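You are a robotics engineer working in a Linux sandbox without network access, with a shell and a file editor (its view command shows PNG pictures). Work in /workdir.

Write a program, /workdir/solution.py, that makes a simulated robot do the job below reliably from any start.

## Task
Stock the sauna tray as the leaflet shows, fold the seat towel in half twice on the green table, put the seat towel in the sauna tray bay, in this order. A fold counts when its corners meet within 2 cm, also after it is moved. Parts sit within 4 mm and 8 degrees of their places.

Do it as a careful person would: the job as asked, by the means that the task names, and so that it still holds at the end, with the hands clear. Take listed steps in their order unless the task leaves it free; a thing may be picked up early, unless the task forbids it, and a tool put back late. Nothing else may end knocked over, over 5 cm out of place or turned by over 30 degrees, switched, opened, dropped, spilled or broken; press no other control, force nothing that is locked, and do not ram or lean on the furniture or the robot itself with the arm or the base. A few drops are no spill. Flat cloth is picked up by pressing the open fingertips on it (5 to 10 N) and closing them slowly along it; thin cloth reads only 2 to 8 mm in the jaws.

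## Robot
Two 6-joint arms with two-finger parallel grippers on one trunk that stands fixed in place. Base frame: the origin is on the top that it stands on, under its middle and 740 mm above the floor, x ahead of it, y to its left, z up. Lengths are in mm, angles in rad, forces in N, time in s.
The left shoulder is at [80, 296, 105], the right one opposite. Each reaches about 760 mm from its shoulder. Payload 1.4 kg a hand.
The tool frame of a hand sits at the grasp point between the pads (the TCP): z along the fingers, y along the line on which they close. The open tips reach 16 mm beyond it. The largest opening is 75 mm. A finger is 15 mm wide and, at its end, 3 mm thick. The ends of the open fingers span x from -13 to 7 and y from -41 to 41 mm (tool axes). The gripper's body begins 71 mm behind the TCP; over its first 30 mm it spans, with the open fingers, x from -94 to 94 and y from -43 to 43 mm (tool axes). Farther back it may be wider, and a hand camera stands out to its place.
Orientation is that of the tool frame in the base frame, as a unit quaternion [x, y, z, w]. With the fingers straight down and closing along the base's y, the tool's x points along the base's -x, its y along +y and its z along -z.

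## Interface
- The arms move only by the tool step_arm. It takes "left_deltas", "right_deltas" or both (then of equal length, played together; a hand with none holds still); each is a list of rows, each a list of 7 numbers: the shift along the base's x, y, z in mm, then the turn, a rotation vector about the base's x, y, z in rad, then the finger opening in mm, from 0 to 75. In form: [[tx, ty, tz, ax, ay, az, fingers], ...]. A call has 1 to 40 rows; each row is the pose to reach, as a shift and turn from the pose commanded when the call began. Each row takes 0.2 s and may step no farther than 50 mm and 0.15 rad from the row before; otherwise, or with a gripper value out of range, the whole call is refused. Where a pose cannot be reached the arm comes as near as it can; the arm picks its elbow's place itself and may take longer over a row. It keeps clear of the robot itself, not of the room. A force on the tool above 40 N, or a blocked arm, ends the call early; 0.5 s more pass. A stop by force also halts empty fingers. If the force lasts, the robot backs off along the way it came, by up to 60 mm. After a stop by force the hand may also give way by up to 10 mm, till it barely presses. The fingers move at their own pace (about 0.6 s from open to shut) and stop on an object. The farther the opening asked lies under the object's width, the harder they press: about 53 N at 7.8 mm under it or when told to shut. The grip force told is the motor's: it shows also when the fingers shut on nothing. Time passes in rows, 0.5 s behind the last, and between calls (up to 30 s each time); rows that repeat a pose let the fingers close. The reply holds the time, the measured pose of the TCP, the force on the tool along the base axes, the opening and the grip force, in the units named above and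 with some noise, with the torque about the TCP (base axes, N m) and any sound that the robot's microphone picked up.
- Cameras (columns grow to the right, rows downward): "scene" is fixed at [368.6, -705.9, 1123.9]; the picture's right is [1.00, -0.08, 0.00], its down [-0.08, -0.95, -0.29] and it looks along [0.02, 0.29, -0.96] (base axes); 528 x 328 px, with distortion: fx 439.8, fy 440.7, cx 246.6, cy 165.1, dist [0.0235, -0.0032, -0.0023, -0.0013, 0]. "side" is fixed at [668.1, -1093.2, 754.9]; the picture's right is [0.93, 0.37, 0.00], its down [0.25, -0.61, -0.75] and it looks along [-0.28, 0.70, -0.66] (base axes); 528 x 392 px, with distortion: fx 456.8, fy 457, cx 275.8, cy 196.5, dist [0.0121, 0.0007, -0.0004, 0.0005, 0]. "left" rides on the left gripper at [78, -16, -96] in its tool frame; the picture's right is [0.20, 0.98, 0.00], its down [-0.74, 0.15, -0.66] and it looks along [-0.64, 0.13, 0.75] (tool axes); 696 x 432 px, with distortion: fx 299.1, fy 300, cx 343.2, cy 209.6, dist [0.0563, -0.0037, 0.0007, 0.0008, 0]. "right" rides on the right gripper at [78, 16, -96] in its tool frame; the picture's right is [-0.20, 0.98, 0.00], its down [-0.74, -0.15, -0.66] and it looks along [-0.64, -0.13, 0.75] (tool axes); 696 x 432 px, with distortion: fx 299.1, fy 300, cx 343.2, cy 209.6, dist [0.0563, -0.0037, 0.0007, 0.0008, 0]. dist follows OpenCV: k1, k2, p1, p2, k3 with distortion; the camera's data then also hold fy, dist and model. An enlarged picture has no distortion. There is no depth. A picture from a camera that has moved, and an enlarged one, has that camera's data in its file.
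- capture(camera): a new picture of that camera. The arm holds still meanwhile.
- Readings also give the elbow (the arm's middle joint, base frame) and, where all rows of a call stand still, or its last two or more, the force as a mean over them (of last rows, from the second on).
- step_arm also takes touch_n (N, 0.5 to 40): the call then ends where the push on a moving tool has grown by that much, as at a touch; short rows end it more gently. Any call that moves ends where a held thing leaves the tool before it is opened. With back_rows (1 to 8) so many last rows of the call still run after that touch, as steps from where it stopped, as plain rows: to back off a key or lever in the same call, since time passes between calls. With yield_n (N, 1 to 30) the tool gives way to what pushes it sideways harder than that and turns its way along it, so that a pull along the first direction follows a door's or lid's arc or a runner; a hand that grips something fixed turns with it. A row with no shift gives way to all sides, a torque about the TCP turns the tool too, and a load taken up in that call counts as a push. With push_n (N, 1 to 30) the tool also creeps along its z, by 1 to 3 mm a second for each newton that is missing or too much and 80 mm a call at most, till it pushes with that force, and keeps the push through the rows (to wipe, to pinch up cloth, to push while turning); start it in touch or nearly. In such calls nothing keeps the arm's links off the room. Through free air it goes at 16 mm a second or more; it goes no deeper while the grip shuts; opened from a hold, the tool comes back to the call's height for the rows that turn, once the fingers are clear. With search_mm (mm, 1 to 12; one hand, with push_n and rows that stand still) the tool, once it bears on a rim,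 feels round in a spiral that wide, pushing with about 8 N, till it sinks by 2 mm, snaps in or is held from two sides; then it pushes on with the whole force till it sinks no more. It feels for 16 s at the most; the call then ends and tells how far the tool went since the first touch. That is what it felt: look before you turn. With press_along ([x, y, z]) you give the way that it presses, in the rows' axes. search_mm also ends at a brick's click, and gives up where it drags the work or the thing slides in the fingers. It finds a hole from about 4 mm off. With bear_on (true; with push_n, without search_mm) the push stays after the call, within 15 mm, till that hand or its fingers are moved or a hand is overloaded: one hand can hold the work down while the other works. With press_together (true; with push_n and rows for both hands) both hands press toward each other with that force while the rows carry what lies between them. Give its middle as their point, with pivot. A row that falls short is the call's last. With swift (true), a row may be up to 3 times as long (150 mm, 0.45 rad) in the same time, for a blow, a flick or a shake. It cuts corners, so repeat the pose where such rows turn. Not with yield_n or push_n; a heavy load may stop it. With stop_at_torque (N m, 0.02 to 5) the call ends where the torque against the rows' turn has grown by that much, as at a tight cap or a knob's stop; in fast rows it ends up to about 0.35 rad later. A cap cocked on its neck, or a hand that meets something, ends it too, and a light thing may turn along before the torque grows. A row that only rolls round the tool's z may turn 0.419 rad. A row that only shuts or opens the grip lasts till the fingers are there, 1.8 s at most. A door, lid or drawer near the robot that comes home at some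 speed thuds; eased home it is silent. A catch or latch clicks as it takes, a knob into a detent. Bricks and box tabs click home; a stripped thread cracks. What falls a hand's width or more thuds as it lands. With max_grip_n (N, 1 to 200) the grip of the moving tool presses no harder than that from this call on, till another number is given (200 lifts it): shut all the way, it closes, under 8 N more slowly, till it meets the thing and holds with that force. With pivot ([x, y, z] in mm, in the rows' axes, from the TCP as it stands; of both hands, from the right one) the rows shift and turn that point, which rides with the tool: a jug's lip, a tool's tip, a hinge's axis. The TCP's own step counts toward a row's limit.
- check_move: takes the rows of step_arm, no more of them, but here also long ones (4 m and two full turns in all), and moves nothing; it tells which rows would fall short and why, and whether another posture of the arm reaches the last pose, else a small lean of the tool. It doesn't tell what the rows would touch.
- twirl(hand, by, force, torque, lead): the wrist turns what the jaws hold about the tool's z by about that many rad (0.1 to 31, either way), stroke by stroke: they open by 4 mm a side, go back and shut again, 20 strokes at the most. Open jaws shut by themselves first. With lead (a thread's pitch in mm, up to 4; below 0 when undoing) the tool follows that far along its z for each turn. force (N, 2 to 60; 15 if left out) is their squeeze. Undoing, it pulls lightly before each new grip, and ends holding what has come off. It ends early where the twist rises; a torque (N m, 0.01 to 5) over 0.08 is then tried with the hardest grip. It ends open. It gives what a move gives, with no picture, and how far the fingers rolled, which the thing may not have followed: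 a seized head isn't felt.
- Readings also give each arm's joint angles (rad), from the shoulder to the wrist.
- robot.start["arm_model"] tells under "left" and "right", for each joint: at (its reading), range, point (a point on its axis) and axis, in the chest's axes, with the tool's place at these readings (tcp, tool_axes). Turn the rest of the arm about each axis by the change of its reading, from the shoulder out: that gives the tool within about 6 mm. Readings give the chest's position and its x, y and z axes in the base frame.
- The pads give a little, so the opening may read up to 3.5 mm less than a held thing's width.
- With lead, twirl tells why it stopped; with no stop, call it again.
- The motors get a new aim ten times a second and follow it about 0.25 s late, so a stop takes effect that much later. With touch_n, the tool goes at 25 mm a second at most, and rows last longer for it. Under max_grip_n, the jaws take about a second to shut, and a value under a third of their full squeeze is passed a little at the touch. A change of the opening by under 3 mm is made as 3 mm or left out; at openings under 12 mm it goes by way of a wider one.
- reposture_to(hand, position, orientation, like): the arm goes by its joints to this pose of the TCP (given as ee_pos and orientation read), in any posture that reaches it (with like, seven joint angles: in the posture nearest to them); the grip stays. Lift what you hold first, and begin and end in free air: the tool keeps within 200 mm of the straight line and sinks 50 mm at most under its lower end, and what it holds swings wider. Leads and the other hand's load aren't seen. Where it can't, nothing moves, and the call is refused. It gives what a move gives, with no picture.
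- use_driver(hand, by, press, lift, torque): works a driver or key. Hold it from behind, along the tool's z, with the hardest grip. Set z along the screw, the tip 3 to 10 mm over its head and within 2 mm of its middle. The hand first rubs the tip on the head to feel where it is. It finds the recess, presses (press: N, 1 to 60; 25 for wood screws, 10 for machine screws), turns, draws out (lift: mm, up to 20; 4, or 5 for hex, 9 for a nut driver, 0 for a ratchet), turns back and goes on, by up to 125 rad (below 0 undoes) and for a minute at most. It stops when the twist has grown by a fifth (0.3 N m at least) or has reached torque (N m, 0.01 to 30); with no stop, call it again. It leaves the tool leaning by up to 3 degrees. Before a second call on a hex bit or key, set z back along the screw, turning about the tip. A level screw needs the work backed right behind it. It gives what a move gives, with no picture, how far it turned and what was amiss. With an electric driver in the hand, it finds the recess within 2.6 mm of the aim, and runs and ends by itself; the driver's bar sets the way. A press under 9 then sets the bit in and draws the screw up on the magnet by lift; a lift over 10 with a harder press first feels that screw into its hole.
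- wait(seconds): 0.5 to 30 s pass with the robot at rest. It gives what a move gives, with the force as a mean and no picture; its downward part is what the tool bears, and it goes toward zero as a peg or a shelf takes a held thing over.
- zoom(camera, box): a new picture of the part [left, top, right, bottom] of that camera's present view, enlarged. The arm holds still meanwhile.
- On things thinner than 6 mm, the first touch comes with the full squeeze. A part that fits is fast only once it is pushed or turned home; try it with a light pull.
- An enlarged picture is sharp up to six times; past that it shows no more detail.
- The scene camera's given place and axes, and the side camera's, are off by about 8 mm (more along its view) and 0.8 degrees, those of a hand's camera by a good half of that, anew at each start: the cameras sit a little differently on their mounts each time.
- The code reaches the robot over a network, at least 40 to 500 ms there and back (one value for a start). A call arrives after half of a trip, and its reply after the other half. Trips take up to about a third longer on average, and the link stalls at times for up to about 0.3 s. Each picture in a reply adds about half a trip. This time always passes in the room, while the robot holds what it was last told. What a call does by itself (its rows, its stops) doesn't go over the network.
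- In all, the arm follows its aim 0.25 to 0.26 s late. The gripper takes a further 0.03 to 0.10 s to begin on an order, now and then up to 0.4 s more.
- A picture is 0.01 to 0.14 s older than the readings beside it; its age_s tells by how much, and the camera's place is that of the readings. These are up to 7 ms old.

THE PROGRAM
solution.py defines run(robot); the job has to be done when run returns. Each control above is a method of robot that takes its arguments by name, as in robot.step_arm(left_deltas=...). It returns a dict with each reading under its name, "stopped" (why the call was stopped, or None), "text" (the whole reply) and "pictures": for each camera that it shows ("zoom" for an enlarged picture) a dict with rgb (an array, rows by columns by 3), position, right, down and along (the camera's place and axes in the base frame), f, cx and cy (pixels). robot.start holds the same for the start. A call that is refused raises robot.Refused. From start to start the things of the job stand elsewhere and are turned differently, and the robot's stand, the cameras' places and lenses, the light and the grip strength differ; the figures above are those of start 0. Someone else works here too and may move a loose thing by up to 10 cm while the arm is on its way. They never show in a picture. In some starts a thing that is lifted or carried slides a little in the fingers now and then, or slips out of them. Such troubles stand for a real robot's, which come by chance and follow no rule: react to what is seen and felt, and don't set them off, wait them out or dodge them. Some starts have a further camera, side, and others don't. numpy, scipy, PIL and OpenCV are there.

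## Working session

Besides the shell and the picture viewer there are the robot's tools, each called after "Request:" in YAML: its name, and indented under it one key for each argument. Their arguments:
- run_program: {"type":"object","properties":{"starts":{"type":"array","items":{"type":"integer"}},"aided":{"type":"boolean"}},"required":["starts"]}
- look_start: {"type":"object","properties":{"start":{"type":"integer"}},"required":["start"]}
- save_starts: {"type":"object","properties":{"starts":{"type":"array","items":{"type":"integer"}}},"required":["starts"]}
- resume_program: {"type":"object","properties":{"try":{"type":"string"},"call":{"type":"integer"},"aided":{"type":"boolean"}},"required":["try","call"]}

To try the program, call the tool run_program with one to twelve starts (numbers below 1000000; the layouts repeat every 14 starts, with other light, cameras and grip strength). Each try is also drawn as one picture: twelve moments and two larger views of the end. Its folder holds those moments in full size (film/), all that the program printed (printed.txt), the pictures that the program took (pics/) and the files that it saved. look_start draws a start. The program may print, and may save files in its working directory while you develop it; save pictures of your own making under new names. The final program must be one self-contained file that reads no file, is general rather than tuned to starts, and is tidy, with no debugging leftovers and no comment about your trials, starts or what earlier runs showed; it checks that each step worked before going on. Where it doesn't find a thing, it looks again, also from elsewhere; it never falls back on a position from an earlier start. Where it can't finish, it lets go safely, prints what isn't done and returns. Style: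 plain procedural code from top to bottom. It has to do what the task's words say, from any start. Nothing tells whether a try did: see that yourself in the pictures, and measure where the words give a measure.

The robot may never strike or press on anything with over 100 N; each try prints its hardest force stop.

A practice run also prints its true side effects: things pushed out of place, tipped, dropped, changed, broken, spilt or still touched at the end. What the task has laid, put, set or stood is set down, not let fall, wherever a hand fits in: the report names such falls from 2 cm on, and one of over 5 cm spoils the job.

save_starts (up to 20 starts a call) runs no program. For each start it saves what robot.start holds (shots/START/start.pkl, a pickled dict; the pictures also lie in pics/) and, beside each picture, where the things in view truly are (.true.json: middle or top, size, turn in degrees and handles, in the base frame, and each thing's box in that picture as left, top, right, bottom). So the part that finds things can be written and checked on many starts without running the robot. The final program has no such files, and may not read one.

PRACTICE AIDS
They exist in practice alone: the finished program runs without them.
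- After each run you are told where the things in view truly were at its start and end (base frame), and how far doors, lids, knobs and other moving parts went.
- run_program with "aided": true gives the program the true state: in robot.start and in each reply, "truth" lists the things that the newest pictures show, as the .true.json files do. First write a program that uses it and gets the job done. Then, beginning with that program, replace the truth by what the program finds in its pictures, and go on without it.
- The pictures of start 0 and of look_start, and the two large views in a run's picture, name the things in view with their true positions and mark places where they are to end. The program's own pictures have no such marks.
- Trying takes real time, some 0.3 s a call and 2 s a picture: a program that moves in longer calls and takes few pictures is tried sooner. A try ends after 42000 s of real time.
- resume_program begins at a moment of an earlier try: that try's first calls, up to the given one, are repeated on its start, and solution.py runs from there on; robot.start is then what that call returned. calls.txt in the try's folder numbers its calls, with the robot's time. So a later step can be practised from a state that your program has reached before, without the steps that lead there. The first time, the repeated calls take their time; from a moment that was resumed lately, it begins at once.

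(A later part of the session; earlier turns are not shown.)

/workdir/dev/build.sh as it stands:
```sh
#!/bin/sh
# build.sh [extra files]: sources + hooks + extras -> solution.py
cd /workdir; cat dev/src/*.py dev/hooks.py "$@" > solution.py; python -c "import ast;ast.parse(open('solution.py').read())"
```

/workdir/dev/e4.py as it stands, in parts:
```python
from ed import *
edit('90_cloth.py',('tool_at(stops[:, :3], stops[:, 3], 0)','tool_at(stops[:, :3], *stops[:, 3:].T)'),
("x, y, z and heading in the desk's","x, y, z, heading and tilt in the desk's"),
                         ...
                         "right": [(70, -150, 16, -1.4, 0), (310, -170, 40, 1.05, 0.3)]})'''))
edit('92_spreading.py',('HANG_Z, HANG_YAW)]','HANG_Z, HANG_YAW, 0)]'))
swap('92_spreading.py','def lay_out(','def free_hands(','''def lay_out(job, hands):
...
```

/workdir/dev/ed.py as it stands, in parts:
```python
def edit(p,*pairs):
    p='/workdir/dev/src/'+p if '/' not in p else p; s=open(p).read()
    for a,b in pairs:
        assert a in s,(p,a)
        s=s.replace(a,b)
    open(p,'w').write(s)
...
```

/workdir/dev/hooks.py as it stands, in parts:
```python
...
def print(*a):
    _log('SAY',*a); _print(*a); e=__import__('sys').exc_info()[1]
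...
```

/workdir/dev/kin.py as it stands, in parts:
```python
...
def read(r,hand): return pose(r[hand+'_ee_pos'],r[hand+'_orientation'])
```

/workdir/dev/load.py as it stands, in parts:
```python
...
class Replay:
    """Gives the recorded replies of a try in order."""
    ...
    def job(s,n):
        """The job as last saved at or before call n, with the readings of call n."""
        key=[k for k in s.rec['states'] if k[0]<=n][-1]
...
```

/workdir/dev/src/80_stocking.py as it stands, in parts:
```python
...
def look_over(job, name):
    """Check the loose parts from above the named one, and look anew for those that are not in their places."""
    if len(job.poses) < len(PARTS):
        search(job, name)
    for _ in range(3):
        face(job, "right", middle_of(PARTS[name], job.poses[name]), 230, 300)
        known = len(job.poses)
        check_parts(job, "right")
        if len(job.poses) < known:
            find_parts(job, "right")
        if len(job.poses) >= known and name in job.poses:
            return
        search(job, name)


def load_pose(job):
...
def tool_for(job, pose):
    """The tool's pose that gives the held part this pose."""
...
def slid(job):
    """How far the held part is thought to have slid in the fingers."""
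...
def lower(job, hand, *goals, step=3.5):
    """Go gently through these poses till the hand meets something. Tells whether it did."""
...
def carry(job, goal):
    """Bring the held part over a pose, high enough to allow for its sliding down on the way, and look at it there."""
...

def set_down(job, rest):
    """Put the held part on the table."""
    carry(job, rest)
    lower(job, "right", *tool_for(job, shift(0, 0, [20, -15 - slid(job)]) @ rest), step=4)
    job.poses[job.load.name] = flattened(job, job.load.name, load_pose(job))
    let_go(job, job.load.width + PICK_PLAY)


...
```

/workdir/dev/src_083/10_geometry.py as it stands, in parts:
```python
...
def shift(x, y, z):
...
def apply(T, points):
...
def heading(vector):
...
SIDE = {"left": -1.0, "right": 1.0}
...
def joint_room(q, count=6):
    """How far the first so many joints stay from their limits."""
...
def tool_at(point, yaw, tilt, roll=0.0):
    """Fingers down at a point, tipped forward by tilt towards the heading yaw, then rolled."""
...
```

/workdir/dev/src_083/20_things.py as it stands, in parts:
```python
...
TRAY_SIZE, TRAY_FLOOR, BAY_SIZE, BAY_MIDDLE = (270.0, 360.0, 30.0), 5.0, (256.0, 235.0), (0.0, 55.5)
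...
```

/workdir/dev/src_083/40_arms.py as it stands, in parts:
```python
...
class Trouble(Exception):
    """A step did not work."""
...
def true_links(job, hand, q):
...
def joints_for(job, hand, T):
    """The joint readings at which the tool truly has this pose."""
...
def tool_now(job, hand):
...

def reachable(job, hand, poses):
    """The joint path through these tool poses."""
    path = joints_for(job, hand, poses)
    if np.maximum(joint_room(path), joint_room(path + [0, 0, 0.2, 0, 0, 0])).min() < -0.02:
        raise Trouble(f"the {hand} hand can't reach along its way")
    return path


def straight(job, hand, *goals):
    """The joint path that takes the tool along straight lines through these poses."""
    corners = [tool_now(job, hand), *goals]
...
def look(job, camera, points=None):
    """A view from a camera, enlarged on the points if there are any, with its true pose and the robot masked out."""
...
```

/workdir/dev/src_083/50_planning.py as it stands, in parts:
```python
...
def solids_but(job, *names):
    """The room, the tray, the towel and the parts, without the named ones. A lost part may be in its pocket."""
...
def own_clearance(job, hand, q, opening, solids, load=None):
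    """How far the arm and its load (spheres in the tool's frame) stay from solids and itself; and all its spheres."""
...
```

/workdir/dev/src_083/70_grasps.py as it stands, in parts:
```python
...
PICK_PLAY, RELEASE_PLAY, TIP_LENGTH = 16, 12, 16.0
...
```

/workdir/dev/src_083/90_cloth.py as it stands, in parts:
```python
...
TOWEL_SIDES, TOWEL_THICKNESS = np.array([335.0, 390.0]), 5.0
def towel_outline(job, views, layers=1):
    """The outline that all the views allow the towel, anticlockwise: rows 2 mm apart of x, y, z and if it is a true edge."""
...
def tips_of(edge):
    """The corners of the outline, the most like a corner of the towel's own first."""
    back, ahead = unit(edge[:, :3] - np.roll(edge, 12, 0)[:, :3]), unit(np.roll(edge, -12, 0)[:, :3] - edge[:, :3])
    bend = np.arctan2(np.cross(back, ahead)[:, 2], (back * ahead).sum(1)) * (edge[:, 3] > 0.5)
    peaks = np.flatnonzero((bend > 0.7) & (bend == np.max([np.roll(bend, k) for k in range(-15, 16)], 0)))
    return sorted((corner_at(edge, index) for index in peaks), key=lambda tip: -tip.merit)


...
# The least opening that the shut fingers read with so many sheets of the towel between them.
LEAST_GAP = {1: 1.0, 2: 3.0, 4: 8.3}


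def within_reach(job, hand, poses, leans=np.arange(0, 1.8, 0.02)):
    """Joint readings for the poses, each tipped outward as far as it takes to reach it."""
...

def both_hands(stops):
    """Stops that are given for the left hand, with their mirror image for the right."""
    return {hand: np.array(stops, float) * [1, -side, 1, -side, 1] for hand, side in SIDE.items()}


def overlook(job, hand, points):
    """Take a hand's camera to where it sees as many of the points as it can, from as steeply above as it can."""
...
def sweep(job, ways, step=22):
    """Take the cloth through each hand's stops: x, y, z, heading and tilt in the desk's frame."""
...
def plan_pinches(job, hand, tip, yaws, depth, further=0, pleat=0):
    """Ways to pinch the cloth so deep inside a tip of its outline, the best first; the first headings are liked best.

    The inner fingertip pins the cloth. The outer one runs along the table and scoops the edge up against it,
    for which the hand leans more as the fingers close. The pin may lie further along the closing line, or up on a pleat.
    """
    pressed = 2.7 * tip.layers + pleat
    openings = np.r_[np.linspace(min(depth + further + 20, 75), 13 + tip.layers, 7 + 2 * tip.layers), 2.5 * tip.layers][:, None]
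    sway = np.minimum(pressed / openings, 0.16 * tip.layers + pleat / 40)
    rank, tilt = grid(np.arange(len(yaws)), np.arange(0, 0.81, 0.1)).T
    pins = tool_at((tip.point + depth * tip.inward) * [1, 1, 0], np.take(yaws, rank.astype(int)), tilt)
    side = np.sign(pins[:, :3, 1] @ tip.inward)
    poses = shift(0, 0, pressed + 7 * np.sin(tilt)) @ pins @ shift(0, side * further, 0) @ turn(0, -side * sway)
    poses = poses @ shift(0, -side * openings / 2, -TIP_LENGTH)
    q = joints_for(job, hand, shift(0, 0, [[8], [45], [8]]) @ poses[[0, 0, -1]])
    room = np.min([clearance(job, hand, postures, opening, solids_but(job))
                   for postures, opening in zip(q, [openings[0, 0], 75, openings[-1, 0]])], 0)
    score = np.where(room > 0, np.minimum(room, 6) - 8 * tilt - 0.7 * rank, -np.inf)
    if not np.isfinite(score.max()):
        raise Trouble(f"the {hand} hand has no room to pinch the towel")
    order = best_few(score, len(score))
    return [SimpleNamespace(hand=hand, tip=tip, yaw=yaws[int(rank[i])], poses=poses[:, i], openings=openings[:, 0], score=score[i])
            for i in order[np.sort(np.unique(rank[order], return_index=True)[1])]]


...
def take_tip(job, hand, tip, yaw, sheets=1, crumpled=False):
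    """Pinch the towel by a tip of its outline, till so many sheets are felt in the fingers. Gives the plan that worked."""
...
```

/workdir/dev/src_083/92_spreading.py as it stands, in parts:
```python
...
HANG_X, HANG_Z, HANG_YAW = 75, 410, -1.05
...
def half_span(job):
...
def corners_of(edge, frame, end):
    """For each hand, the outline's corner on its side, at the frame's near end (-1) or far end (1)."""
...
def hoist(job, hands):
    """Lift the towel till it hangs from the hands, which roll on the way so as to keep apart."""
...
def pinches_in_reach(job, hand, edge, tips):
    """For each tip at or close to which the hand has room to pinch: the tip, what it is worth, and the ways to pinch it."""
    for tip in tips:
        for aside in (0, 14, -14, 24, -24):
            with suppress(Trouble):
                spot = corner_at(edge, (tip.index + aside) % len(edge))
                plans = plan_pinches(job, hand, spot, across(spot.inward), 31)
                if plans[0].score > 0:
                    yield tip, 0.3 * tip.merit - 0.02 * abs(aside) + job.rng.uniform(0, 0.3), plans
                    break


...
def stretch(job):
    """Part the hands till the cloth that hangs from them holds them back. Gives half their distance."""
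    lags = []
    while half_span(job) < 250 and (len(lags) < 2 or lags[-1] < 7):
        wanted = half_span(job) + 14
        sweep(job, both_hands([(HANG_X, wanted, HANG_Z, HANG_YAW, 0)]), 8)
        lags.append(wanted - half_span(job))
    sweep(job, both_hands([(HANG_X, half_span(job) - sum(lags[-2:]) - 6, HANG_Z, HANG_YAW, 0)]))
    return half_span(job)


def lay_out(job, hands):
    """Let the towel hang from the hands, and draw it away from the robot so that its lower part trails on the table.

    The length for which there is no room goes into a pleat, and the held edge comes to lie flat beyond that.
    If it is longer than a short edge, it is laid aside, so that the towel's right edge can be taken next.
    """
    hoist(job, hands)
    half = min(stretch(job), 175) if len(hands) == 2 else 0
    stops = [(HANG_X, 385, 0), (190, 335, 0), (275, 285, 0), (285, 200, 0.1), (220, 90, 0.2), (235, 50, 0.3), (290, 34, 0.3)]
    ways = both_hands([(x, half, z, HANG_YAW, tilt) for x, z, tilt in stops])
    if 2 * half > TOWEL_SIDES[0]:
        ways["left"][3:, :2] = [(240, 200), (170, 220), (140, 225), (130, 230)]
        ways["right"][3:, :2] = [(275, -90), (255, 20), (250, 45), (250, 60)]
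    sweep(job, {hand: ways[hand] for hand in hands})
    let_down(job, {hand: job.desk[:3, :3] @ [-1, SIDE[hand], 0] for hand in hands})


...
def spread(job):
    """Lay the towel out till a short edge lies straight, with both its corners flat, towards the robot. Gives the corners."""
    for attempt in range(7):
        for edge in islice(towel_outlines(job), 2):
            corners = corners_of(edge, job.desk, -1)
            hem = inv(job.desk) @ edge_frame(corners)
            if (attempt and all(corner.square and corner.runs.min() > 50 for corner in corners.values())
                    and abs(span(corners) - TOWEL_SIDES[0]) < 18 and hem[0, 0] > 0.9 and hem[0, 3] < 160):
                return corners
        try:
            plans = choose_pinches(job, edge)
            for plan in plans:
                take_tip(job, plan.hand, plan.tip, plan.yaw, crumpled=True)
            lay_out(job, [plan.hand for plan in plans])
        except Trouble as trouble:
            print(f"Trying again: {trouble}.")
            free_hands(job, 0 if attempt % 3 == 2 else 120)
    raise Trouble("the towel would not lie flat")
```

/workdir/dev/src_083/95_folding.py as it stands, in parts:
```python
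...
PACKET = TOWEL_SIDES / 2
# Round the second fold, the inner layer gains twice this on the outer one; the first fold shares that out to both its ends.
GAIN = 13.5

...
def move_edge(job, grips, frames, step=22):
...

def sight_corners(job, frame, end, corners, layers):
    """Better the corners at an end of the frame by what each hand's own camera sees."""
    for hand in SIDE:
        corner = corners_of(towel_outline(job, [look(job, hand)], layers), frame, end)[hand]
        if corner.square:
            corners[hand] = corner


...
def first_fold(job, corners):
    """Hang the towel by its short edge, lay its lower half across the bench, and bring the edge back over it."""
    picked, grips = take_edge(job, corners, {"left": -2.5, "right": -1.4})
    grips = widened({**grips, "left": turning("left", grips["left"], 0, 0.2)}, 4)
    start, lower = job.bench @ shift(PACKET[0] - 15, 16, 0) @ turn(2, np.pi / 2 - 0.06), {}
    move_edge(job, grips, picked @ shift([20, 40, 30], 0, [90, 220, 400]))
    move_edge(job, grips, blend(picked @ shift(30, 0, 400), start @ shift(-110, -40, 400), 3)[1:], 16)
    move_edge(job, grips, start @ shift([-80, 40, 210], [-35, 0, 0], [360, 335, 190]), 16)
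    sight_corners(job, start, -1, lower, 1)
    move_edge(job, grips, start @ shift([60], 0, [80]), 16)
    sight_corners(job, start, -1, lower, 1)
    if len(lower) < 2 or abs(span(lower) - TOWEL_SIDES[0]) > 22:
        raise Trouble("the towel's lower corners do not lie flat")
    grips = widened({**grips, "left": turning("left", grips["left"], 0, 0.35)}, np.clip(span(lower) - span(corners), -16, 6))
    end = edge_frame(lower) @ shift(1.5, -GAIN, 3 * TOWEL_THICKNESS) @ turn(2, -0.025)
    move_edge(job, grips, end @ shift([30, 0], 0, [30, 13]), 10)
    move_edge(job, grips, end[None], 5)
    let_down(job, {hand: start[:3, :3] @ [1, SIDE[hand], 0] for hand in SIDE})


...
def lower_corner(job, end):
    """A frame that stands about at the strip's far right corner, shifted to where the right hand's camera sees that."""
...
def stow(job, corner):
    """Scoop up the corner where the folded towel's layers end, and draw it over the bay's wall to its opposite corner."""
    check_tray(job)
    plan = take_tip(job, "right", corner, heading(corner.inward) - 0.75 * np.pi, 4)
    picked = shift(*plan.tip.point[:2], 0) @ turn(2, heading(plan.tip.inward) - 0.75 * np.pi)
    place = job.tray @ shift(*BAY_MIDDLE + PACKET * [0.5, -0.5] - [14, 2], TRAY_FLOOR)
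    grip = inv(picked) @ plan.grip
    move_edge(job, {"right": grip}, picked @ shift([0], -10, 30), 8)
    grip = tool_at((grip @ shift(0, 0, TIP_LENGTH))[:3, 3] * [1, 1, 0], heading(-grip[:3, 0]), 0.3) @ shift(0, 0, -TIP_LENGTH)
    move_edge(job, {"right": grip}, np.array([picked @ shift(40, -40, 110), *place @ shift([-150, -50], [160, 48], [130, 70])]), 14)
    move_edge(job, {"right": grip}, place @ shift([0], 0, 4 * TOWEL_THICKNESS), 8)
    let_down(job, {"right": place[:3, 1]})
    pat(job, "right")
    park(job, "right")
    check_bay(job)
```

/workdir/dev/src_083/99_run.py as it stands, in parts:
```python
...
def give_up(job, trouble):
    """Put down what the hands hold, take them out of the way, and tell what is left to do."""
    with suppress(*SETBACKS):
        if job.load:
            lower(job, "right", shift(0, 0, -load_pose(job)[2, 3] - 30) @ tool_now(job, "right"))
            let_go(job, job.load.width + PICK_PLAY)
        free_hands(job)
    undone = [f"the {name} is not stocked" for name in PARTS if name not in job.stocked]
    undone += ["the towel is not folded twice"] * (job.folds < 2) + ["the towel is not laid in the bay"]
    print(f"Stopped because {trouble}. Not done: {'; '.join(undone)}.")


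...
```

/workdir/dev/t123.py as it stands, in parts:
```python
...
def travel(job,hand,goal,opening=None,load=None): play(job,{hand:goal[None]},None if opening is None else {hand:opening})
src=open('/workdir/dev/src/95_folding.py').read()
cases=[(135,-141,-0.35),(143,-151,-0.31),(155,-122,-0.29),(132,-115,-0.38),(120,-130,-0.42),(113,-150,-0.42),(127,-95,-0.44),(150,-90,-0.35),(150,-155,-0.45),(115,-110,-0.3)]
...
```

```bash
cd /workdir && cat dev/load.py | head -60; grep -n "SAY\|PLAN\|held" runs/083_start182/log.txt | tail -22 | cut -c1-220; grep -n "def joint_room" -A12 dev/src/*.py; grep -n "def plan_move" -A48 dev/src/70_grasps.py
```

```text
import glob,pickle,sys,json,time
sys.path.insert(0,'/workdir/dev')
for _f in sorted(glob.glob('/workdir/dev/src/*.py')): exec(compile(open(_f).read(),_f,'exec'))
from mont import mont
np.set_printoptions(precision=2,suppress=True,linewidth=170)
NAMES={'pumice stone':'pumice stone','nail brush':'nail brush','soap':'tar soap bar','sand timer':'sauna sand timer','tar bottle':'tar shampoo bottle','birch bottle':'birch scent bottle','honey bottle':'sauna honey bottle','lotion bottle':'lotion bottle'}
TRUE_TRAY=shift(502,-502,0)@turn(2,-np.pi/4)
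def true_pose(t):
    return shift(*t['centre'])@turn(2,np.radians(t['yaw']))@turn(0,-np.radians(t['tilt']))@shift(0,0,-t['size'][2]/2)
def bgr(v): return np.clip(v.rgb[:,:,::-1],0,255).astype(np.uint8).copy()
def dots(im,u,c=(0,0,255),r=1):
    for p in np.reshape(u,(-1,2)):
        if abs(p).max()<5000: cv2.circle(im,(int(p[0]*16),int(p[1]*16)),r*12,c,-1,cv2.LINE_AA,4)
def pic(r): return list(r['pictures'].values())[0]
DATA=sorted(glob.glob('/workdir/runs/009_*/log.pkl'))
def truth_job(s):
    S=pickle.load(open(f'/workdir/shots/{s}/start.pkl','rb'));tr={}
    for f in glob.glob(f'/workdir/shots/{s}/**/*.true.json',recursive=True):
        d=json.load(open(f));tr.update({t['name']:t for t in (d if isinstance(d,list) else d['things'])})
    job=SimpleNamespace(reading=S,arms={},poses={},fixtures={},tray=TRUE_TRAY,rng=np.random.default_rng(0),truth=tr)
    for h in SIDE: job.arms[h]=SimpleNamespace(errors=np.zeros(15),mount=inv(links(h,joints_now(job,h))[3])@make_view(S['pictures'][h]).pose,opening=75.)
    job.fixtures.update(trunk=solid(np.eye(4),(110,110,110),55),mast=solid(np.eye(4),(60,60,2000),30))
    for hand in SIDE: job.fixtures[hand + " foot"] = solid(shift(*arm_foot(hand)[:2], 0), (72, 230, 68))
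    job.fixtures['wall']=solid(shift(332,332,-100)@turn(2,-np.pi/4)@shift(0,200,0),(4000,400,2000))
    lf=tr.get('leaflet',{'centre':[730,-230],'yaw':-45});job.leaflet=shift(*lf['centre'][:2],0)@turn(2,np.radians(lf['yaw']))@shift(0,-96.5,0)@turn(0,LEAFLET_LEAN)
    job.fixtures['leaflet']=solid(job.leaflet@shift(0,40,-30),LEAFLET.size+[0,80,30])
    job.stocked=[];job.barred=[];job.hints=[];job.load=None;job.towel=solid(shift(*tr['seat towel']['centre'][:2],0),(190,190,55),95)
    job.table=apply(shift(375,-191,0)@turn(2,-np.pi/4),np.array([[-640,-340,0],[640,-340,0],[640,340,0],[-640,340,0.]]))[:,:2]
    for n in PARTS:
        if NAMES[n] in tr: job.poses[n]=true_pose(tr[NAMES[n]])
    return job
class Replay:
    """Gives the recorded replies of a try in order."""
    class Refused(Exception): pass
    def __init__(s,folder,at=0):
        s.folder='/workdir/runs/'+folder; s.rec=pickle.load(open(s.folder+'/rec.pkl','rb')); s.start=s.rec['start']; s.i=at
        s.files={int(f.split('/')[-1].split('_')[0]):f for f in glob.glob(s.folder+'/pics/*.png')}
        mine=[i+1 for i,c in enumerate(s.rec['calls']) if c[2]['pictures']]
        s.file=dict(zip(mine,[s.files[k] for k in sorted(s.files) if k>0][-len(mine):]))
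        s.looks={e[1]:e for e in s.rec['events'] if e[0]=='look'}
    def reply(s,n):
        r=dict(s.rec['calls'][n-1][2]); r['pictures']={c:dict(p,rgb=cv2.imread(s.file[n])[:,:,::-1]) for c,p in r['pictures'].items()}
        return r
    def __getattr__(s,name):
        def call(**kw):
            s.i+=1
            if s.i>len(s.rec['calls']) or s.rec['calls'][s.i-1][0]!=name: raise EOFError((s.i,name))
            return s.reply(s.i)
        return call
    def view(s,n):
        e=s.looks[n]; k=min(s.file); g=make_view(pic(s.reply(k+('scene','left','right').index(e[2])))).green
        v=make_view(pic(s.reply(n)),g) if k<3 else make_view(pic(s.reply(n)))
        pass; v.pose=e[3]; v.scale=e[4]; v.call=n; v.camera=e[2]
        v.hidden=np.unpackbits(e[5])[:v.hidden.size].reshape(v.hidden.shape)
        st=[q for q in s.rec['states'] if q[0]<=n]; tray=pickle.loads(s.rec['states'][st[-1]]).get('tray') if st else None
        if tray is not None: v.bay=bay_pixels(v,tray)
        return v
    def truth(s,n): return {t['name']:t for t in s.rec['calls'][n-1][2].get('truth') or []}
    def job(s,n):
        """The job as last saved at or before call n, with the readings of call n."""
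404:141 t207 PLAN sand timer relay 6 t90 h74 w30
413:149 t218   held 149 sand timer moved 0.0 0.0 0.0 | -0.0 -0.0 0.0 err -0.5 -0.5 -3.0
416:151 t221   held 151 sand timer moved 0.0 0.0 0.0 | -0.0 -0.0 0.0 err 0.5 -0.4 -2.3
425:156 t230 PLAN sand timer relay 8 t54 h66 w30
433:163 t239   held 163 sand timer moved 0.0 0.0 0.0 | -0.0 -0.0 -0.0 err -2.6 -0.4 -1.8
435:164 t244   step r 16 d 169.9 115.6 76.9 at 422 -242 130 F 1 -0 -0 gap 0.0 39.4  stopped in row 16 (right hand): the held thing left the tool; the commanded pose is now th
436:164 t244 SAY Trying again: the sand timer slipped in the fingers.
489:190 t268 PLAN sand timer relay 8 t90 h74 w18
498:198 t280   held 198 sand timer moved 0.0 0.0 0.0 | -0.0 0.0 -0.0 err -1.7 0.6 -0.3
501:200 t282   held 200 sand timer moved 0.0 0.0 0.0 | -0.0 0.0 -0.0 err -0.2 -0.8 -0.1
511:205 t292 PLAN sand timer relay 9 t78 h90 w18
519:212 t300   held 212 sand timer moved 0.0 0.0 0.0 | 0.0 -0.0 0.0 err -2.3 -0.1 0.4
522:214 t306   held 214 sand timer moved 39.0 -0.0 8.8 | -0.0 17.2 0.0 err -5.9 -0.6 -39.5
523:214 t306 SAY Trying again: the right hand can't reach along its way.
527:216 t309   held 216 sand timer moved 0.0 0.0 0.0 | 0.0 0.0 -0.0 err 6.1 -0.8 -40.4
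528:216 t309 SAY Trying again: the right hand can't reach along its way.
532:218 t312   held 218 sand timer moved 0.0 0.0 0.0 | 0.0 0.0 -0.0 err 6.0 1.6 -40.4
533:218 t312 SAY Trying again: the right hand can't reach along its way.
537:220 t315   held 220 sand timer moved 0.0 0.0 0.0 | 0.0 0.0 -0.0 err 6.3 -1.8 -41.4
538:220 t315 SAY Trying again: the right hand can't reach along its way.
542:222 t319   held 222 sand timer moved 0.0 0.0 0.0 | 0.0 0.0 -0.0 err 6.3 1.3 -39.2
543:222 t319 SAY Stopped because the right hand can't reach along its way. Not done: the sand timer is not stocked; the tar bottle is not stocked; the birch bottle is not stocked; the honey bottle is not stocked; the lot
dev/src/10_geometry.py:118:def joint_room(q, count=6):
dev/src/10_geometry.py-119-    """How far the first so many joints stay from their limits."""
dev/src/10_geometry.py-120-    return np.nan_to_num(np.minimum(q - JOINT_LOW, JOINT_HIGH - q)[..., :count].min(-1), nan=-1.0)
dev/src/10_geometry.py-121-
dev/src/10_geometry.py-122-
dev/src/10_geometry.py-123-def tool_at(point, yaw, tilt, roll=0.0):
dev/src/10_geometry.py-124-    """Fingers down at a point, tipped forward by tilt towards the heading yaw, then rolled."""
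dev/src/10_geometry.py-125-    point = np.asarray(point, float)
dev/src/10_geometry.py-126-    place = shift(point[..., 0], point[..., 1], point[..., 2])
dev/src/10_geometry.py-127-    return place @ turn(2, yaw) @ turn(1, -np.asarray(tilt)) @ turn(2, roll) @ DOWN
125:def plan_move(job, name, shunned=(), held=None):
126-    """The grasp and tool poses that take a part to its pocket, or else to a spot where it can be taken better.
127-
128-    With solids to shun, the part is only to be moved out of their way. With held, the grasp is already made.
129-    At the last, any spot will do where it stands and can be taken from above.
130-    """
131-    grasps = grasps_of(name)
132-    if held is None:
133-        pose = job.poses[name]
134-        picks, pick_scores = rate_picks(job, name, grasps)
135-    else:
136-        pose = tool_now(job, "right") @ held
137-        grasps.tool[0], grasps.width[0], grasps.worth[0] = inv(held), round(gap(job, "right")) + 2, 0
138-        picks, pick_scores = pose @ grasps.tool, np.where(np.arange(len(grasps.tool)), -np.inf, 10)
139-    places, direct = rate_insertions(job, name, grasps)
140-    direct, takers = direct + grasps.worth, best_few(pick_scores + grasps.worth, 40)
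141-    options = [] if shunned else [(places, direct, True)]
142-    for stage in range(6):
143-        if options and max(both(pick_scores, scores).max() for _, scores, _ in options) > min(6, direct.max() - 2) - 2 * stage:
144-            break
145-        upright = free_spots(job, name, np.eye(4), shunned)
146-        onward = direct if stage < 4 else np.where(grasps.tool[:, 2, 2] < -0.99, grasps.worth, -np.inf)
147-        if stage % 2 == 0 or pose[2, 2] > 0.9:
148-            options.append((*rate_relays(job, name, grasps, takers, onward, upright), False))
149-        else:
150-            lying = flattened(job, name, pose)
151-            tools = shift(0, 0, -ground(job, lying[:3, 3])) @ lying @ turn(2, PARTS[name].turns)[:, None] @ grasps.tool
152-            from_above = np.nonzero(((tools[..., 2, 2] < -0.6) & (tools[..., 2, 3] > 15)).any(0) & (grasps.tool[:, 2, 2] < 0.1))[0]
153-            standing = rate_relays(job, name, grasps, job.rng.permutation(from_above)[:80], onward, upright)[1]
154-            options.append((*rate_relays(job, name, grasps, takers, standing, free_spots(job, name, lying, shunned)), False))
155-    places, scores, pocket = max(options, key=lambda option: both(pick_scores, option[1]).max())
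156-    i = both(pick_scores, scores).argmax()
157-    return SimpleNamespace(name=name, score=both(pick_scores, scores)[i], grasp=grasps.tool[i], width=grasps.width[i],
158-                           pick=picks[i], rest=places[i] @ inv(grasps.tool[i]), pocket=pocket)
159-
160-
161-def plan_step(job, name):
162-    """The next move towards stocking a part: its own, or that of a neighbour that leaves the arm no room."""
163-    grasps = grasps_of(name)
164-    loose = [other for other in job.poses if other != name and other not in job.stocked]
165-    for rate, least in ((rate_insertions, 0), (rate_picks, 2)):
166-        now = rate(job, name, grasps)[1].max()
167-        enough = min(rate(job, name, grasps, *loose)[1].max() - 1, 7) if now < least else now
168-        if enough > now + 2:
169-            in_the_way = set(loose)
170-            for other in loose:
171-                if rate(job, name, grasps, *in_the_way - {other})[1].max() > enough:
172-                    in_the_way.remove(other)
173-            for other in sorted(in_the_way):
```

```bash
cd /workdir && cat > dev/t147.py <<'EOF'
exec(open('/workdir/dev/load.py').read())
R=Replay('083_start174'); n=len(R.rec['calls']); job=R.job(n)
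place = job.tray @ shift(*BAY_MIDDLE + PACKET * [0.5, -0.5] - [14, 2], TRAY_FLOOR)
for tilt in (-0.2,-0.1,0,0.05,0.1,0.15,0.2,0.3):
    grip=tool_at([-32,25,0],0,tilt)@shift(0,0,-TIP_LENGTH)
    P=place@shift([-150,-50,0,0,0,0],[160,48,0,-20,-20,-20],[130,70,20,23,10,88])@grip
    q=joints_for(job,'right',P); q2=within_reach(job,'right',P)
    lean=np.arccos(np.clip((true_links(job,'right',q2)[3][:,:3,2]*P[:,:3,2]).sum(1),-1,1))
    print(tilt,'room',joint_room(q),'lean',lean,'clear',own_clearance(job,'right',q2,44,solids_but(job))[0].round())
EOF
python dev/t147.py; python dev/t140.py 083_start174 083_start183 | cut -c1-200
```

```text
-0.2 room [-1. -1. -1. -1. -1. -1.] lean [0.42 0.42 0.48 0.46 0.44 0.58] clear [ 45.  50.   2. -16. -16.  -4.]
-0.1 room [-1. -1. -1. -1. -1. -1.] lean [0.34 0.32 0.36 0.36 0.34 0.46] clear [ 46.  48.   5. -14. -14.  -3.]
0 room [-1. -1. -1. -1. -1. -1.] lean [0.26 0.22 0.26 0.24 0.24 0.36] clear [ 45.  45.   7. -12. -12.  -1.]
0.05 room [-1. -1. -1. -1. -1. -1.] lean [0.22 0.18 0.22 0.2  0.18 0.32] clear [ 44.  57.   8. -12. -12.  -1.]
0.1 room [-1. -1. -1. -1. -1. -1.] lean [0.18 0.12 0.16 0.14 0.12 0.26] clear [ 42.  41.   8. -11. -11.  -0.]
0.15 room [-1. -1. -1. -1. -1. -1.] lean [0.14 0.08 0.12 0.1  0.08 0.22] clear [ 41.  57.   9. -10. -10.  -0.]
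0.2 room [-1.   -0.03 -1.   -1.   -0.   -1.  ] lean [0.1  0.02 0.06 0.04 0.02 0.16] clear [ 39.  36.  10. -10.  -9.   1.]
0.3 room [ 0.03  0.33  0.29  0.35  0.41 -1.  ] lean [0.02 0.   0.   0.   0.   0.06] clear [35. 62. 11. -9. -9.  1.]
083_start174
 table   27 -56  3 |   41 -52  6 |   30 -57 14 |   26 -51 25  tip z 13 axis [-0.04  0.54 -0.84] yaw -13 mid [-35.  48.  12.]
  took   19  -7 13 |   35 -14 21 |   23 -31 50 |   16 -28 54  tip z 13 axis [-0.04  0.54 -0.84] yaw -13 mid [-36.  51.  14.]
  grip   14  -2 34 |   25  -3 50 |    4  -2 79 |   -3   4 76  tip z 26 axis [ 0.29  0.   -0.96] yaw -40 mid [-40.  58.  21.]
   bay   24 -53  9 |   38 -53 12 |   30 -52 20 |   22 -49 28  tip z 26 axis [ 0.29  0.   -0.96] yaw -40 mid [-37.  52.  18.]
083_start183
 table   28 -56  3 |   40 -52  4 |   34 -55 14 |   24 -56 25  tip z 13 axis [-0.02  0.5  -0.86] yaw -17 mid [-41.  43.  12.]
  took   22  -9 12 |   36 -17 12 |   31 -27 47 |   14 -30 57  tip z 13 axis [-0.02  0.5  -0.86] yaw -17 mid [-41.  46.  14.]
  grip   18  -4 32 |   29 -12 36 |   16  -4 74 |   -4   0 78  tip z 25 axis [ 0.3   0.01 -0.95] yaw -42 mid [-45.  54.  21.]
   bay   34 -52  9 |   45 -51 12 |   40 -49 19 |   21 -51 27  tip z 25 axis [ 0.3   0.01 -0.95] yaw -42 mid [-41.  46.  17.]
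```

```bash
cd /workdir/dev && grep -n "def begin" -A12 src/60_survey.py; grep -n "def view_towel" -A14 src/*.py; cat xlib.py | head -120
```

```text
379:def begin(robot):
380-    job = SimpleNamespace(robot=robot, reading=robot.start, arms={}, cameras={}, poses={}, fixtures={},
381-                          stocked=[], barred=[], hints=[], load=None, tray=None, towel=None, folds=0, rng=np.random.default_rng(0))
382-    for camera in ("scene", *SIDE):
383-        job.cameras[camera] = make_view(robot.capture(camera=camera)["pictures"][camera])
384-    job.scene_pose = job.cameras["scene"].pose
385-    for hand in SIDE:
386-        given = inv(links(hand, joints_now(job, hand))[3]) @ job.cameras[hand].pose
387-        job.arms[hand] = SimpleNamespace(errors=np.zeros(15), mount=given, opening=75.0, sheets=1)
388-        job.fixtures[hand + " foot"] = solid(shift(*arm_foot(hand)[:2], 0), (72, 230, 68))
389-    job.fixtures.update(trunk=solid(np.eye(4), (120, 120, 110), 30), mast=solid(np.eye(4), (60, 60, 2000), 30))
390-    return job
391-
src/60_survey.py:233:def view_towel(job):
src/60_survey.py-234-    """The scene camera's view, enlarged on the towel."""
src/60_survey.py-235-    view = look(job, "scene")
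src/60_survey.py-236-    points = unproject(view, np.argwhere(towel_mask(job, view)[0])[:, ::-1], 0)
src/60_survey.py-237-    return look(job, "scene", grid(*zip(points.min(0) - [50, 50, 0], points.max(0) + [50, 50, 0])))
src/60_survey.py-238-
src/60_survey.py-239-
src/60_survey.py-240-def find_towel(job):
src/60_survey.py-241-    """The towel as a solid."""
src/60_survey.py-242-    view = view_towel(job)
src/60_survey.py-243-    (x, y), size, degrees = cv2.minAreaRect(np.float32(unproject(view, np.argwhere(towel_mask(job, view)[0])[:, ::-1], 20)[:, :2]))
src/60_survey.py-244-    return solid(shift(x, y, 0) @ turn(2, np.radians(degrees)), (size[0] - 15, size[1] - 15, 50), min(size) / 2 - 8)
src/60_survey.py-245-
src/60_survey.py-246-
src/60_survey.py-247-def find_mount(job, hand):


def _zoom(job,hand): look(job,hand,tool_now(job,hand)[:3,3]+grid([-55,55],[-55,55],[-25,10]))
def _aided(): return 'seat towel' in _D.truth
def _near(job,h,label):
    _zoom(job,h); t=_D.fresh.get('seat towel')
    if t:
        c=apply(inv(tool_now(job,h)),np.array(t['own_corners'])); i=np.where(norm(c,axis=1)<70)[0]
        _log(label,h,i,' | '.join(_f(x,0) for x in c[i]),'gap',gap(job,h))
def _grips(job,*a):
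    if holds_cloth(job,'right'): _near(job,'right','GRIP')
_wrap('let_down',before=_grips)
_wrap('pinch',lambda r,job,p:_near(job,p.hand,'TOOK'))
def _report(job,label,frame):
    t=_D.fresh.get('seat towel')
    if not t: return
    C=np.array(t['own_corners']); c=(C-C.mean(0))@frame[:3,:3]; c[:,2]=C[:,2]; c=c[np.argsort(c[:,2])]
    if label=='fold1':
        c=c[np.argsort(c[:,0])]; _log('STACK',label,'top-bottom near',_f((c[1]-c[0])*np.sign(c[1,2]-c[0,2]),0),'far',_f((c[3]-c[2])*np.sign(c[3,2]-c[2,2]),0))
    else: _log('STACK',label,' | '.join(_f(x,0) for x in c),'max %.0f'%norm(c[:,None,:2]-c[:,:2],axis=2).max())
def _after_inspect(r,job):
    layers=2*job.folds
    near,far=r; _log('SIDES',_f([norm(far[h].point-near[h].point) for h in SIDE]+[span(near),span(far)],0)); _report(job,'fold%d'%(layers//2),job.bench)
    if layers==4: _peek(job,at=(390,-100,0),size=130)
_wrap('inspect_fold',_after_inspect)
def _after_stow(job,*a): _peek(job,at=(540,-460,0),size=180); _report(job,'bay',job.tray)
_wrap('check_bay',before=_after_stow)
_wrap('choose_pinches',lambda r,job,e:_log('CHOSE',{p.hand:_f(p.tip.point[:2],0) for p in r}))
_wrap('nearby_tip',lambda r,*a:(_log('CLOSER'),_after_corner(r,None)))
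_wrap('stretch',lambda r,job:_log('STRETCH %.0f'%(2*r)))

_persist=persist
def persist(job,step,tries): return _persist(job,step,min(tries,4))

def _auto(robot):
    """Find the try and call that this run resumes."""
    import glob,os
    for d in sorted(glob.glob('/workdir/runs/*/rec.pkl'))[::-1]:
        name=d.split('/')[-2]
        if name[:3]<'066': break
        if not any(abs(float(l.split()[1][1:])-robot.start['t'])<40 and ' '.join('%.0f'%v for v in robot.start['right_ee_pos'])[:3] in l for l in open(d[:-7]+'log.txt') if ' step ' in l): continue
        rec=_pk.load(open(d,'rb'))
        if rec['calls'][0][0]=='old': continue
        best=min(((sum(norm(np.subtract(c[2][k],robot.start[k])) for k in ('left_ee_pos','right_ee_pos','t')),i+1) for i,c in enumerate(rec['calls']) if 'left_ee_pos' in c[2]))
        if best[0]<4:
            del rec; _print('resuming',name,best); return _resume(robot,name,best[1])
    raise SystemError('no match')

class _Cap(BaseException): pass
def _cap(*a,**k):
    if len(_D.calls)>_D.cap and not _D.capped: _D.capped=True; raise SystemError('call cap')
_D.cap=1100; _D.capped=False
_wrap('towel_outlines',before=_cap)

def _next():
    k=int(open('/workdir/tmp/k').read()); open('/workdir/tmp/k','w').write(str(k+1)); return k

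def _before_pat(job,hand): _zoom(job,hand); _report(job,'prepat',job.tray)
_wrap('pat',before=_before_pat)
_wrap('lower_corner',lambda r,job,e:_log('LOWER',_f(r[:2,3],0)))
_wrap('feel_pleat',lambda r,job,p,d:_log('PLEAT',p.hand,'%.1f'%r))
```

```bash
cd /workdir/dev && python - <<'EOF'
from ed import *
edit('40_arms.py',
('''def reachable(job, hand, poses):
    """The joint path through these tool poses."""
    path = joints_for(job, hand, poses)
    if np.maximum(joint_room(path), joint_room(path + [0, 0, 0.2, 0, 0, 0])).min() < -0.02:
        raise Trouble(f"the {hand} hand can't reach along its way")
    return path


def straight(job, hand, *goals):
''','''def in_reach(path):
    return np.maximum(joint_room(path), joint_room(path + [0, 0, 0.2, 0, 0, 0])) > -0.02


def reachable(job, hand, poses):
    """The joint path through these tool poses."""
    path = joints_for(job, hand, poses)
    if not in_reach(path).all():
        raise Trouble(f"the {hand} hand can't reach along its way")
    return path


def straight(job, hand, *goals):
'''))
edit('80_stocking.py',
('''def set_down(job, rest):
    """Put the held part on the table."""
    carry(job, rest)
    lower(job, "right", *tool_for(job, shift(0, 0, [20, -15 - slid(job)]) @ rest), step=4)
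''','''def land(job, start, depth):
    """Lower the held part from a pose of the tool, by the depth or as far as is in reach, till it meets something."""
    tools = shift(0, 0, np.linspace(0, -depth, 12)) @ start
    lower(job, "right", start, tools[np.cumprod(in_reach(joints_for(job, "right", tools))).sum() - 1], step=4)


def set_down(job, rest):
    """Put the held part on the table."""
    carry(job, rest)
    land(job, tool_for(job, shift(0, 0, 20) @ rest), 35 + slid(job))
'''))
edit('99_run.py',
('''            lower(job, "right", shift(0, 0, -load_pose(job)[2, 3] - 30) @ tool_now(job, "right"))
''','''            land(job, tool_now(job, "right"), load_pose(job)[2, 3] + 30)
'''))
edit('60_survey.py',
('''job = SimpleNamespace(robot=robot, reading=robot.start, arms={}, cameras={}, poses={}, fixtures={},
                          stocked=[], barred=[], hints=[], load=None,''','''job = SimpleNamespace(robot=robot, reading=robot.start, arms={}, cameras={}, poses={}, fixtures={}, stocked=[], barred=[],
                          hints=[], shunned=[], load=None,'''))
edit('90_cloth.py',
('''(back * ahead).sum(1)) * (edge[:, 3] > 0.5)
    peaks = np.flatnonzero((bend > 0.7) & (bend == np.max([np.roll(bend, k) for k in range(-15, 16)], 0)))
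''','''(back * ahead).sum(1))
    peaks = np.flatnonzero((bend > 0.7) & (bend == np.max([np.roll(bend, k) for k in range(-15, 16)], 0)) & (edge[:, 3] > 0.5))
'''),
('''LEAST_GAP = {1: 1.0, 2: 3.0, 4: 8.3}
''','''LEAST_GAP = {1: 1.0, 2: 3.0, 4: 8.3}
# The hand reaches the bay only when tipped so far. It takes the folded towel at the same tilt, so as not to shear the layers.
STOW_TILT = 0.3
'''),
('''np.minimum(room, 6) - 8 * tilt - 0.7 * rank''','''np.minimum(room, 6) - 8 * abs(tilt - STOW_TILT * (tip.layers == 4)) - 0.7 * rank'''))
edit('92_spreading.py',
('''    for tip in tips:
        for aside in (0, 14, -14, 24, -24):
''','''    for tip in tips:
        merit = 0.3 * tip.merit - sum(norm((tip.point - place)[:2]) < 55 for place in job.shunned)
        for aside in (0, 14, -14, 24, -24):
'''),
('''yield tip, 0.3 * tip.merit - 0.02''','''yield tip, merit - 0.02'''),
('''def lay_out(job, hands):
    """Let the towel hang from the hands, and draw it away from the robot so that its lower part trails on the table.

    The length for which there is no room goes into a pleat, and the held edge comes to lie flat beyond that.
    If it is longer than a short edge, it is laid aside, so that the towel's right edge can be taken next.
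    """
    hoist(job, hands)
    half = min(stretch(job), 175) if len(hands) == 2 else 0
    stops = [(HANG_X, 385, 0), (190, 335, 0), (275, 285, 0), (285, 200, 0.1), (220, 90, 0.2), (235, 50, 0.3), (290, 34, 0.3)]
    ways = both_hands([(x, half, z, HANG_YAW, tilt) for x, z, tilt in stops])
    if 2 * half > TOWEL_SIDES[0]:
        ways["left"][3:, :2] = [(240, 200), (170, 220), (140, 225), (130, 230)]
        ways["right"][3:, :2] = [(275, -90), (255, 20), (250, 45), (250, 60)]
    sweep(job, {hand: ways[hand] for hand in hands})
''','''def abreast(hands, half, stops):
    """The ways of hands that go side by side, at twice half apart, through stops of x, z and tilt."""
    return {hand: np.array([(x, -SIDE[hand] * half, z, -SIDE[hand] * HANG_YAW, tilt) for x, z, tilt in stops]) for hand in hands}


def trails(job, hands):
    """Whether the hands' cameras show the towel's lower end lying well behind them."""
    edge = towel_outline(job, [look(job, hand) for hand in hands])
    return apply(inv(job.desk), edge[:, :3])[:, 0].min() < 170


def lay_out(job, hands):
    """Let the towel hang from the hands, and draw it away from the robot so that its lower part trails on the table.

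    The length for which there is no room goes into a pleat, and the held edge comes to lie flat beyond that.
    If it is longer than a short edge, it is laid aside, so that the towel's right edge can be taken next.
    A towel that hangs doubled is too short to trail; it is drawn out from lower down, to be taken elsewhere next.
    """
    hoist(job, hands)
    half, job.shunned = min(stretch(job), 175) if len(hands) == 2 else 0, []
    sweep(job, abreast(hands, half, [(HANG_X, 385, 0), (190, 335, 0), (275, 285, 0)]))
    ways = abreast(hands, half, [(285, 200, 0.1), (220, 90, 0.2), (235, 50, 0.3), (290, 34, 0.3)])
    if 2 * half > TOWEL_SIDES[0]:
        ways["left"][:, :2] = [(240, 200), (170, 220), (140, 225), (130, 230)]
        ways["right"][:, :2] = [(275, -90), (255, 20), (250, 45), (250, 60)]
    elif not trails(job, hands):
        ways = abreast(hands, half, [(HANG_X, 270, 0), (HANG_X, 200, 0), (150, 130, 0), (240, 70, 0.2), (300, 34, 0.3)])
        job.shunned = [apply(job.desk, way[:, :3])[-1] for way in ways.values()]
    sweep(job, ways)
'''),
('''        sweep(job, both_hands([(HANG_X, wanted, HANG_Z, HANG_YAW, 0)]), 8)
''','''        sweep(job, abreast(SIDE, wanted, [(HANG_X, HANG_Z, 0)]), 8)
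'''),
('''    sweep(job, both_hands([(HANG_X, half_span(job) - sum(lags[-2:]) - 6, HANG_Z, HANG_YAW, 0)]))
''','''    sweep(job, abreast(SIDE, half_span(job) - sum(lags[-2:]) - 6, [(HANG_X, HANG_Z, 0)]))
'''),
('''            for plan in plans:
                take_tip(job, plan.hand, plan.tip, plan.yaw, crumpled=True)
''','''            for plan in plans:
                job.shunned.append(plan.tip.point)
                take_tip(job, plan.hand, plan.tip, plan.yaw, crumpled=True)
                job.shunned.pop()
'''))
edit('90_cloth.py',('''def both_hands(stops):
    """Stops that are given for the left hand, with their mirror image for the right."""
    return {hand: np.array(stops, float) * [1, -side, 1, -side, 1] for hand, side in SIDE.items()}


''',''))
edit('95_folding.py',
('GAIN = 13.5','GAIN = 12'),
('''def sight_corners(job, frame, end, corners, layers):
    """Better the corners at an end of the frame by what each hand's own camera sees."""
    for hand in SIDE:
        corner = corners_of(towel_outline(job, [look(job, hand)], layers), frame, end)[hand]
        if corner.square:
''','''def sight_corners(job, frame, corners):
    """Better the corners at the frame's near end by what each hand's own camera sees."""
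    for hand in SIDE:
        corner = corners_of(towel_outline(job, [look(job, hand)]), frame, -1)[hand]
        if corner.square or corner.merit > (corners[hand].merit if hand in corners else -0.3):
'''),
('''    move_edge(job, grips, start @ shift([-80, 40, 210], [-35, 0, 0], [360, 335, 190]), 16)
    sight_corners(job, start, -1, lower, 1)
    move_edge(job, grips, start @ shift([60], 0, [80]), 16)
    sight_corners(job, start, -1, lower, 1)
''','''    move_edge(job, grips, start @ shift([-80, 40, 210], [-35, 0, 0], [360, 335, 190]), 16)
    sight_corners(job, start, lower)
    move_edge(job, grips, start @ shift([60], 0, [80]), 16)
    sight_corners(job, start, lower)
'''),
('''    for _ in range(3):
        end = lower_corner(job, end)''','''    for _ in range(2):
        end = lower_corner(job, end)'''),
('''heading(-grip[:3, 0]), 0.3) @''','''heading(-grip[:3, 0]), STOW_TILT) @'''))
EOF
grep -n "both_hands" src/*.py; python names.py; cat trk.py | head -40; cd ..; python dev/trk.py 083_start174 083_start178 083_start179 083_start183 083_start184 | cut -c1-150
```

```text
unused ['run'] twice ['i'] lines 2616
# trk.py RUN...: the true corners L1..L4 through the second fold, in the strip's frame (origin: L1 before the fold)
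exec(open('/workdir/dev/load.py').read())
for name in sys.argv[1:]:
    R=Replay(name); log=open(R.folder+'/log.txt').read().split('\n')
    n0=[int(l.split()[0]) for l in log if 'SECOND_FOLD' in l][-1]; n1=([int(l.split()[0]) for l in log if 'STOW' in l]+[len(R.rec['calls'])])[0]
    job=R.job(n0); F=None; last=None; print(name)
    for n in range(n0,n1+1):
        t=R.truth(n).get('seat towel')
        if not t or not R.rec['calls'][n-1][2]['pictures']: continue
        C=np.array(t['own_corners'])
        if F is None:
            b=apply(inv(job.bench),C); o=np.argsort(b[:,0]); near=o[:2][np.argsort(b[o[:2],2])]; far=o[2:]
            L1=[i for i in far if (i-near[0])%2][0]; L2=[i for i in far if i!=L1][0]; order=[L1,L2,near[1],near[0]]
            F=shift(*C[L1,:2],0)@turn(2,heading(C[L1]-C[near[0]]))
        c=apply(inv(F),C[order]); job.reading=[c_[2] for c_ in R.rec['calls'][:n] if 'left_ee_pos' in c_[2]][-1]
        tip=(inv(F)@tool_now(job,'right')@shift(0,0,16))[:3,3]
        if last is None or abs(c-last).max()>1.5: print(n,' | '.join('%4.0f %3.0f %2.0f'%tuple(x) for x in c),' tip %4.0f %3.0f %2.0f'%tuple(tip),'gap',gap(job,'left'),gap(job,'right'))
        last=c
        for e in R.rec['events']:
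            if e[0]=='corner' and e[1]==n and n0<n<n1-2: print('     seen',apply(inv(F),e[2].point[None])[0,:2].round(),e[2].square)
083_start174
526    0   0  3 |   14   5  6 | -314   3 19 | -331   0  8  tip -449 -534 319 gap 44.1 44.4
     seen [-329.  197.] True
538    0   0  3 |   14   5  6 | -317   9 17 | -334   8  8  tip -449 -534 319 gap 4.3 44.4
     seen [-334.    6.] True
549   -7  -4  3 |    7   2  6 | -298  14 36 | -292  18  6  tip -289  36  8 gap 4.3 6.4
553   -7  -4  3 |    7   2  6 |  -74   7 84 |  -82  13 55  tip  -75  31 54 gap 4.3 6.3
555   -7  -4  3 |    7   1  6 |  -59   2 60 |  -67   9 31  tip  -61  26 29 gap 4.3 6.3
560    0  -3  3 |   14   3  6 |  -44  -0 58 |  -52   7 30  tip  -45  23 27 gap 43.7 6.3
562    6  -1  3 |   20   5  6 |  -34   2 60 |  -42  10 31  tip  -36  26 29 gap 43.7 6.3
569    7  -0  3 |   21   5  6 |   10  -1 14 |    5   4 25  tip -451 -534 320 gap 43.7 25.5
083_start178
400    0   0  3 |   11   5  7 | -319   7 16 | -332   0  3  tip -459 -537 328 gap 44.0 44.0
     seen [-332.  203.] True
411   -1  -0  3 |   10   4  7 | -322  11 15 | -335   6  3  tip -460 -537 327 gap 4.4 44.0
     seen [-335.    6.] True
422   -9  -5  3 |    2   1  7 | -301  17 38 | -293  15  8  tip -291  35  7 gap 4.4 6.8
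426   -9  -5  3 |    2   1  7 |  -78  14 90 |  -82  11 59  tip  -78  31 54 gap 4.0 6.4
428   -9  -5  3 |    3   0  7 |  -68   8 65 |  -72   6 34  tip  -68  26 29 gap 4.0 6.4
433    9   0  3 |   19   7  7 |  -49   8 63 |  -53   6 32  tip  -49  25 28 gap 43.6 6.4
435   26  10  3 |   35  17  7 |  -30  14 64 |  -36  12 33  tip  -32  31 28 gap 43.6 6.4
442   28  11  3 |   38  18  6 |   38  23 13 |   29  20 29  tip -458 -536 328 gap 43.6 26.4
083_start179
541   -0   0  3 |   13   2  7 | -318   6 15 | -332   0  8  tip -465 -532 310 gap 44.0 44.4
     seen [-326.  195.] True
554   -0   0  3 |   13   2  7 | -321  10 14 | -334   7  8  tip -464 -532 309 gap 4.4 44.4
     seen [-335.    2.] True
568   -7  -5  3 |    5  -2  8 | -297  13 37 | -291  16  6  tip -290  31  7 gap 4.4 6.7
572   -7  -5  3 |    5  -2  8 |  -72   2 87 |  -76   5 57  tip  -69  19 54 gap 4.4 6.3
574   -7  -5  3 |    5  -2  8 |  -62   4 62 |  -67   5 32  tip  -60  20 29 gap 4.4 6.3
579   -7  -5  3 |    6  -1  8 |  -46   2 61 |  -51   4 31  tip  -44  18 28 gap 44.0 6.3
581   -6  -4  3 |    6  -1  8 |  -43   2 61 |  -48   4 32  tip  -40  18 29 gap 44.0 6.3
588   -6  -4  3 |    6  -1  7 |    1  -5 13 |  -11  -5 27  tip -463 -530 312 gap 44.0 26.3
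083_start183
452    0   0  3 |   12   5  5 | -318   1 15 | -331   0 10  tip -480 -551 330 gap 44.0 44.4
     seen [-333.  198.] True
463   -2  -1  3 |   10   4  5 | -322   9 14 | -336   9 10  tip -480 -551 330 gap 4.4 44.4
     seen [-339.    8.] True
474  -11  -5  3 |    1  -1  5 | -302  12 31 | -299  15  8  tip -294  34  8 gap 4.4 6.7
478  -11  -5  3 |    1  -1  5 |  -76   6 81 |  -81   7 59  tip  -79  28 54 gap 4.4 5.9
480  -11  -5  3 |    1  -1  5 |  -64  -2 55 |  -70  -1 34  tip  -68  21 29 gap 4.4 5.9
485   -7  -5  3 |    5   0  5 |  -48  -4 56 |  -54  -3 34  tip  -51  17 29 gap 44.0 5.9
487   -6  -4  3 |    6   0  5 |  -44  -2 56 |  -49  -1 34  tip  -47  20 29 gap 44.0 5.9
494   -4  -3  3 |    8   2  4 |    2  -1 14 |   -8  -3 25  tip -478 -547 329 gap 44.0 25.9
083_start184
462   -0  -0  3 |   14   6  6 | -314   1 15 | -331   0  7  tip -461 -536 318 gap 44.2 44.0
     seen [-328.  196.] True
472   -0  -0  3 |   14   6  7 | -317   7 14 | -333   7  7  tip -461 -536 318 gap 4.5 44.0
     seen [-331.    6.] True
486   -6  -4  3 |    7   2  7 | -297  13 33 | -291  15  8  tip -285  35 10 gap 4.5 6.2
490   -6  -4  3 |    7   2  7 |  -73   7 83 |  -79   7 57  tip  -75  27 55 gap 4.2 6.0
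492   -6  -4  3 |    7   2  7 |  -57   1 58 |  -62   3 32  tip  -59  22 29 gap 4.2 6.0
497    6   0  3 |   20   8  7 |  -41   2 57 |  -45   4 31  tip  -42  23 29 gap 44.2 6.0
499   20   8  3 |   32  16  7 |  -29   7 57 |  -33   8 31  tip  -30  27 28 gap 44.2 6.0
506   34  18  3 |   46  27  7 |   39  23 14 |   28  19 26  tip -461 -536 320 gap 44.2 25.5
```

```bash
cd /workdir && sh dev/build.sh dev/xlib.py && cp -r dev/src dev/src_084 && python -c "
import ast;ast.parse(open('solution.py').read())" && df -h /workdir | tail -1 && du -sh runs
```

```text
/dev/vda        252G  7.0G   75G   9% /
5.1G	runs
```

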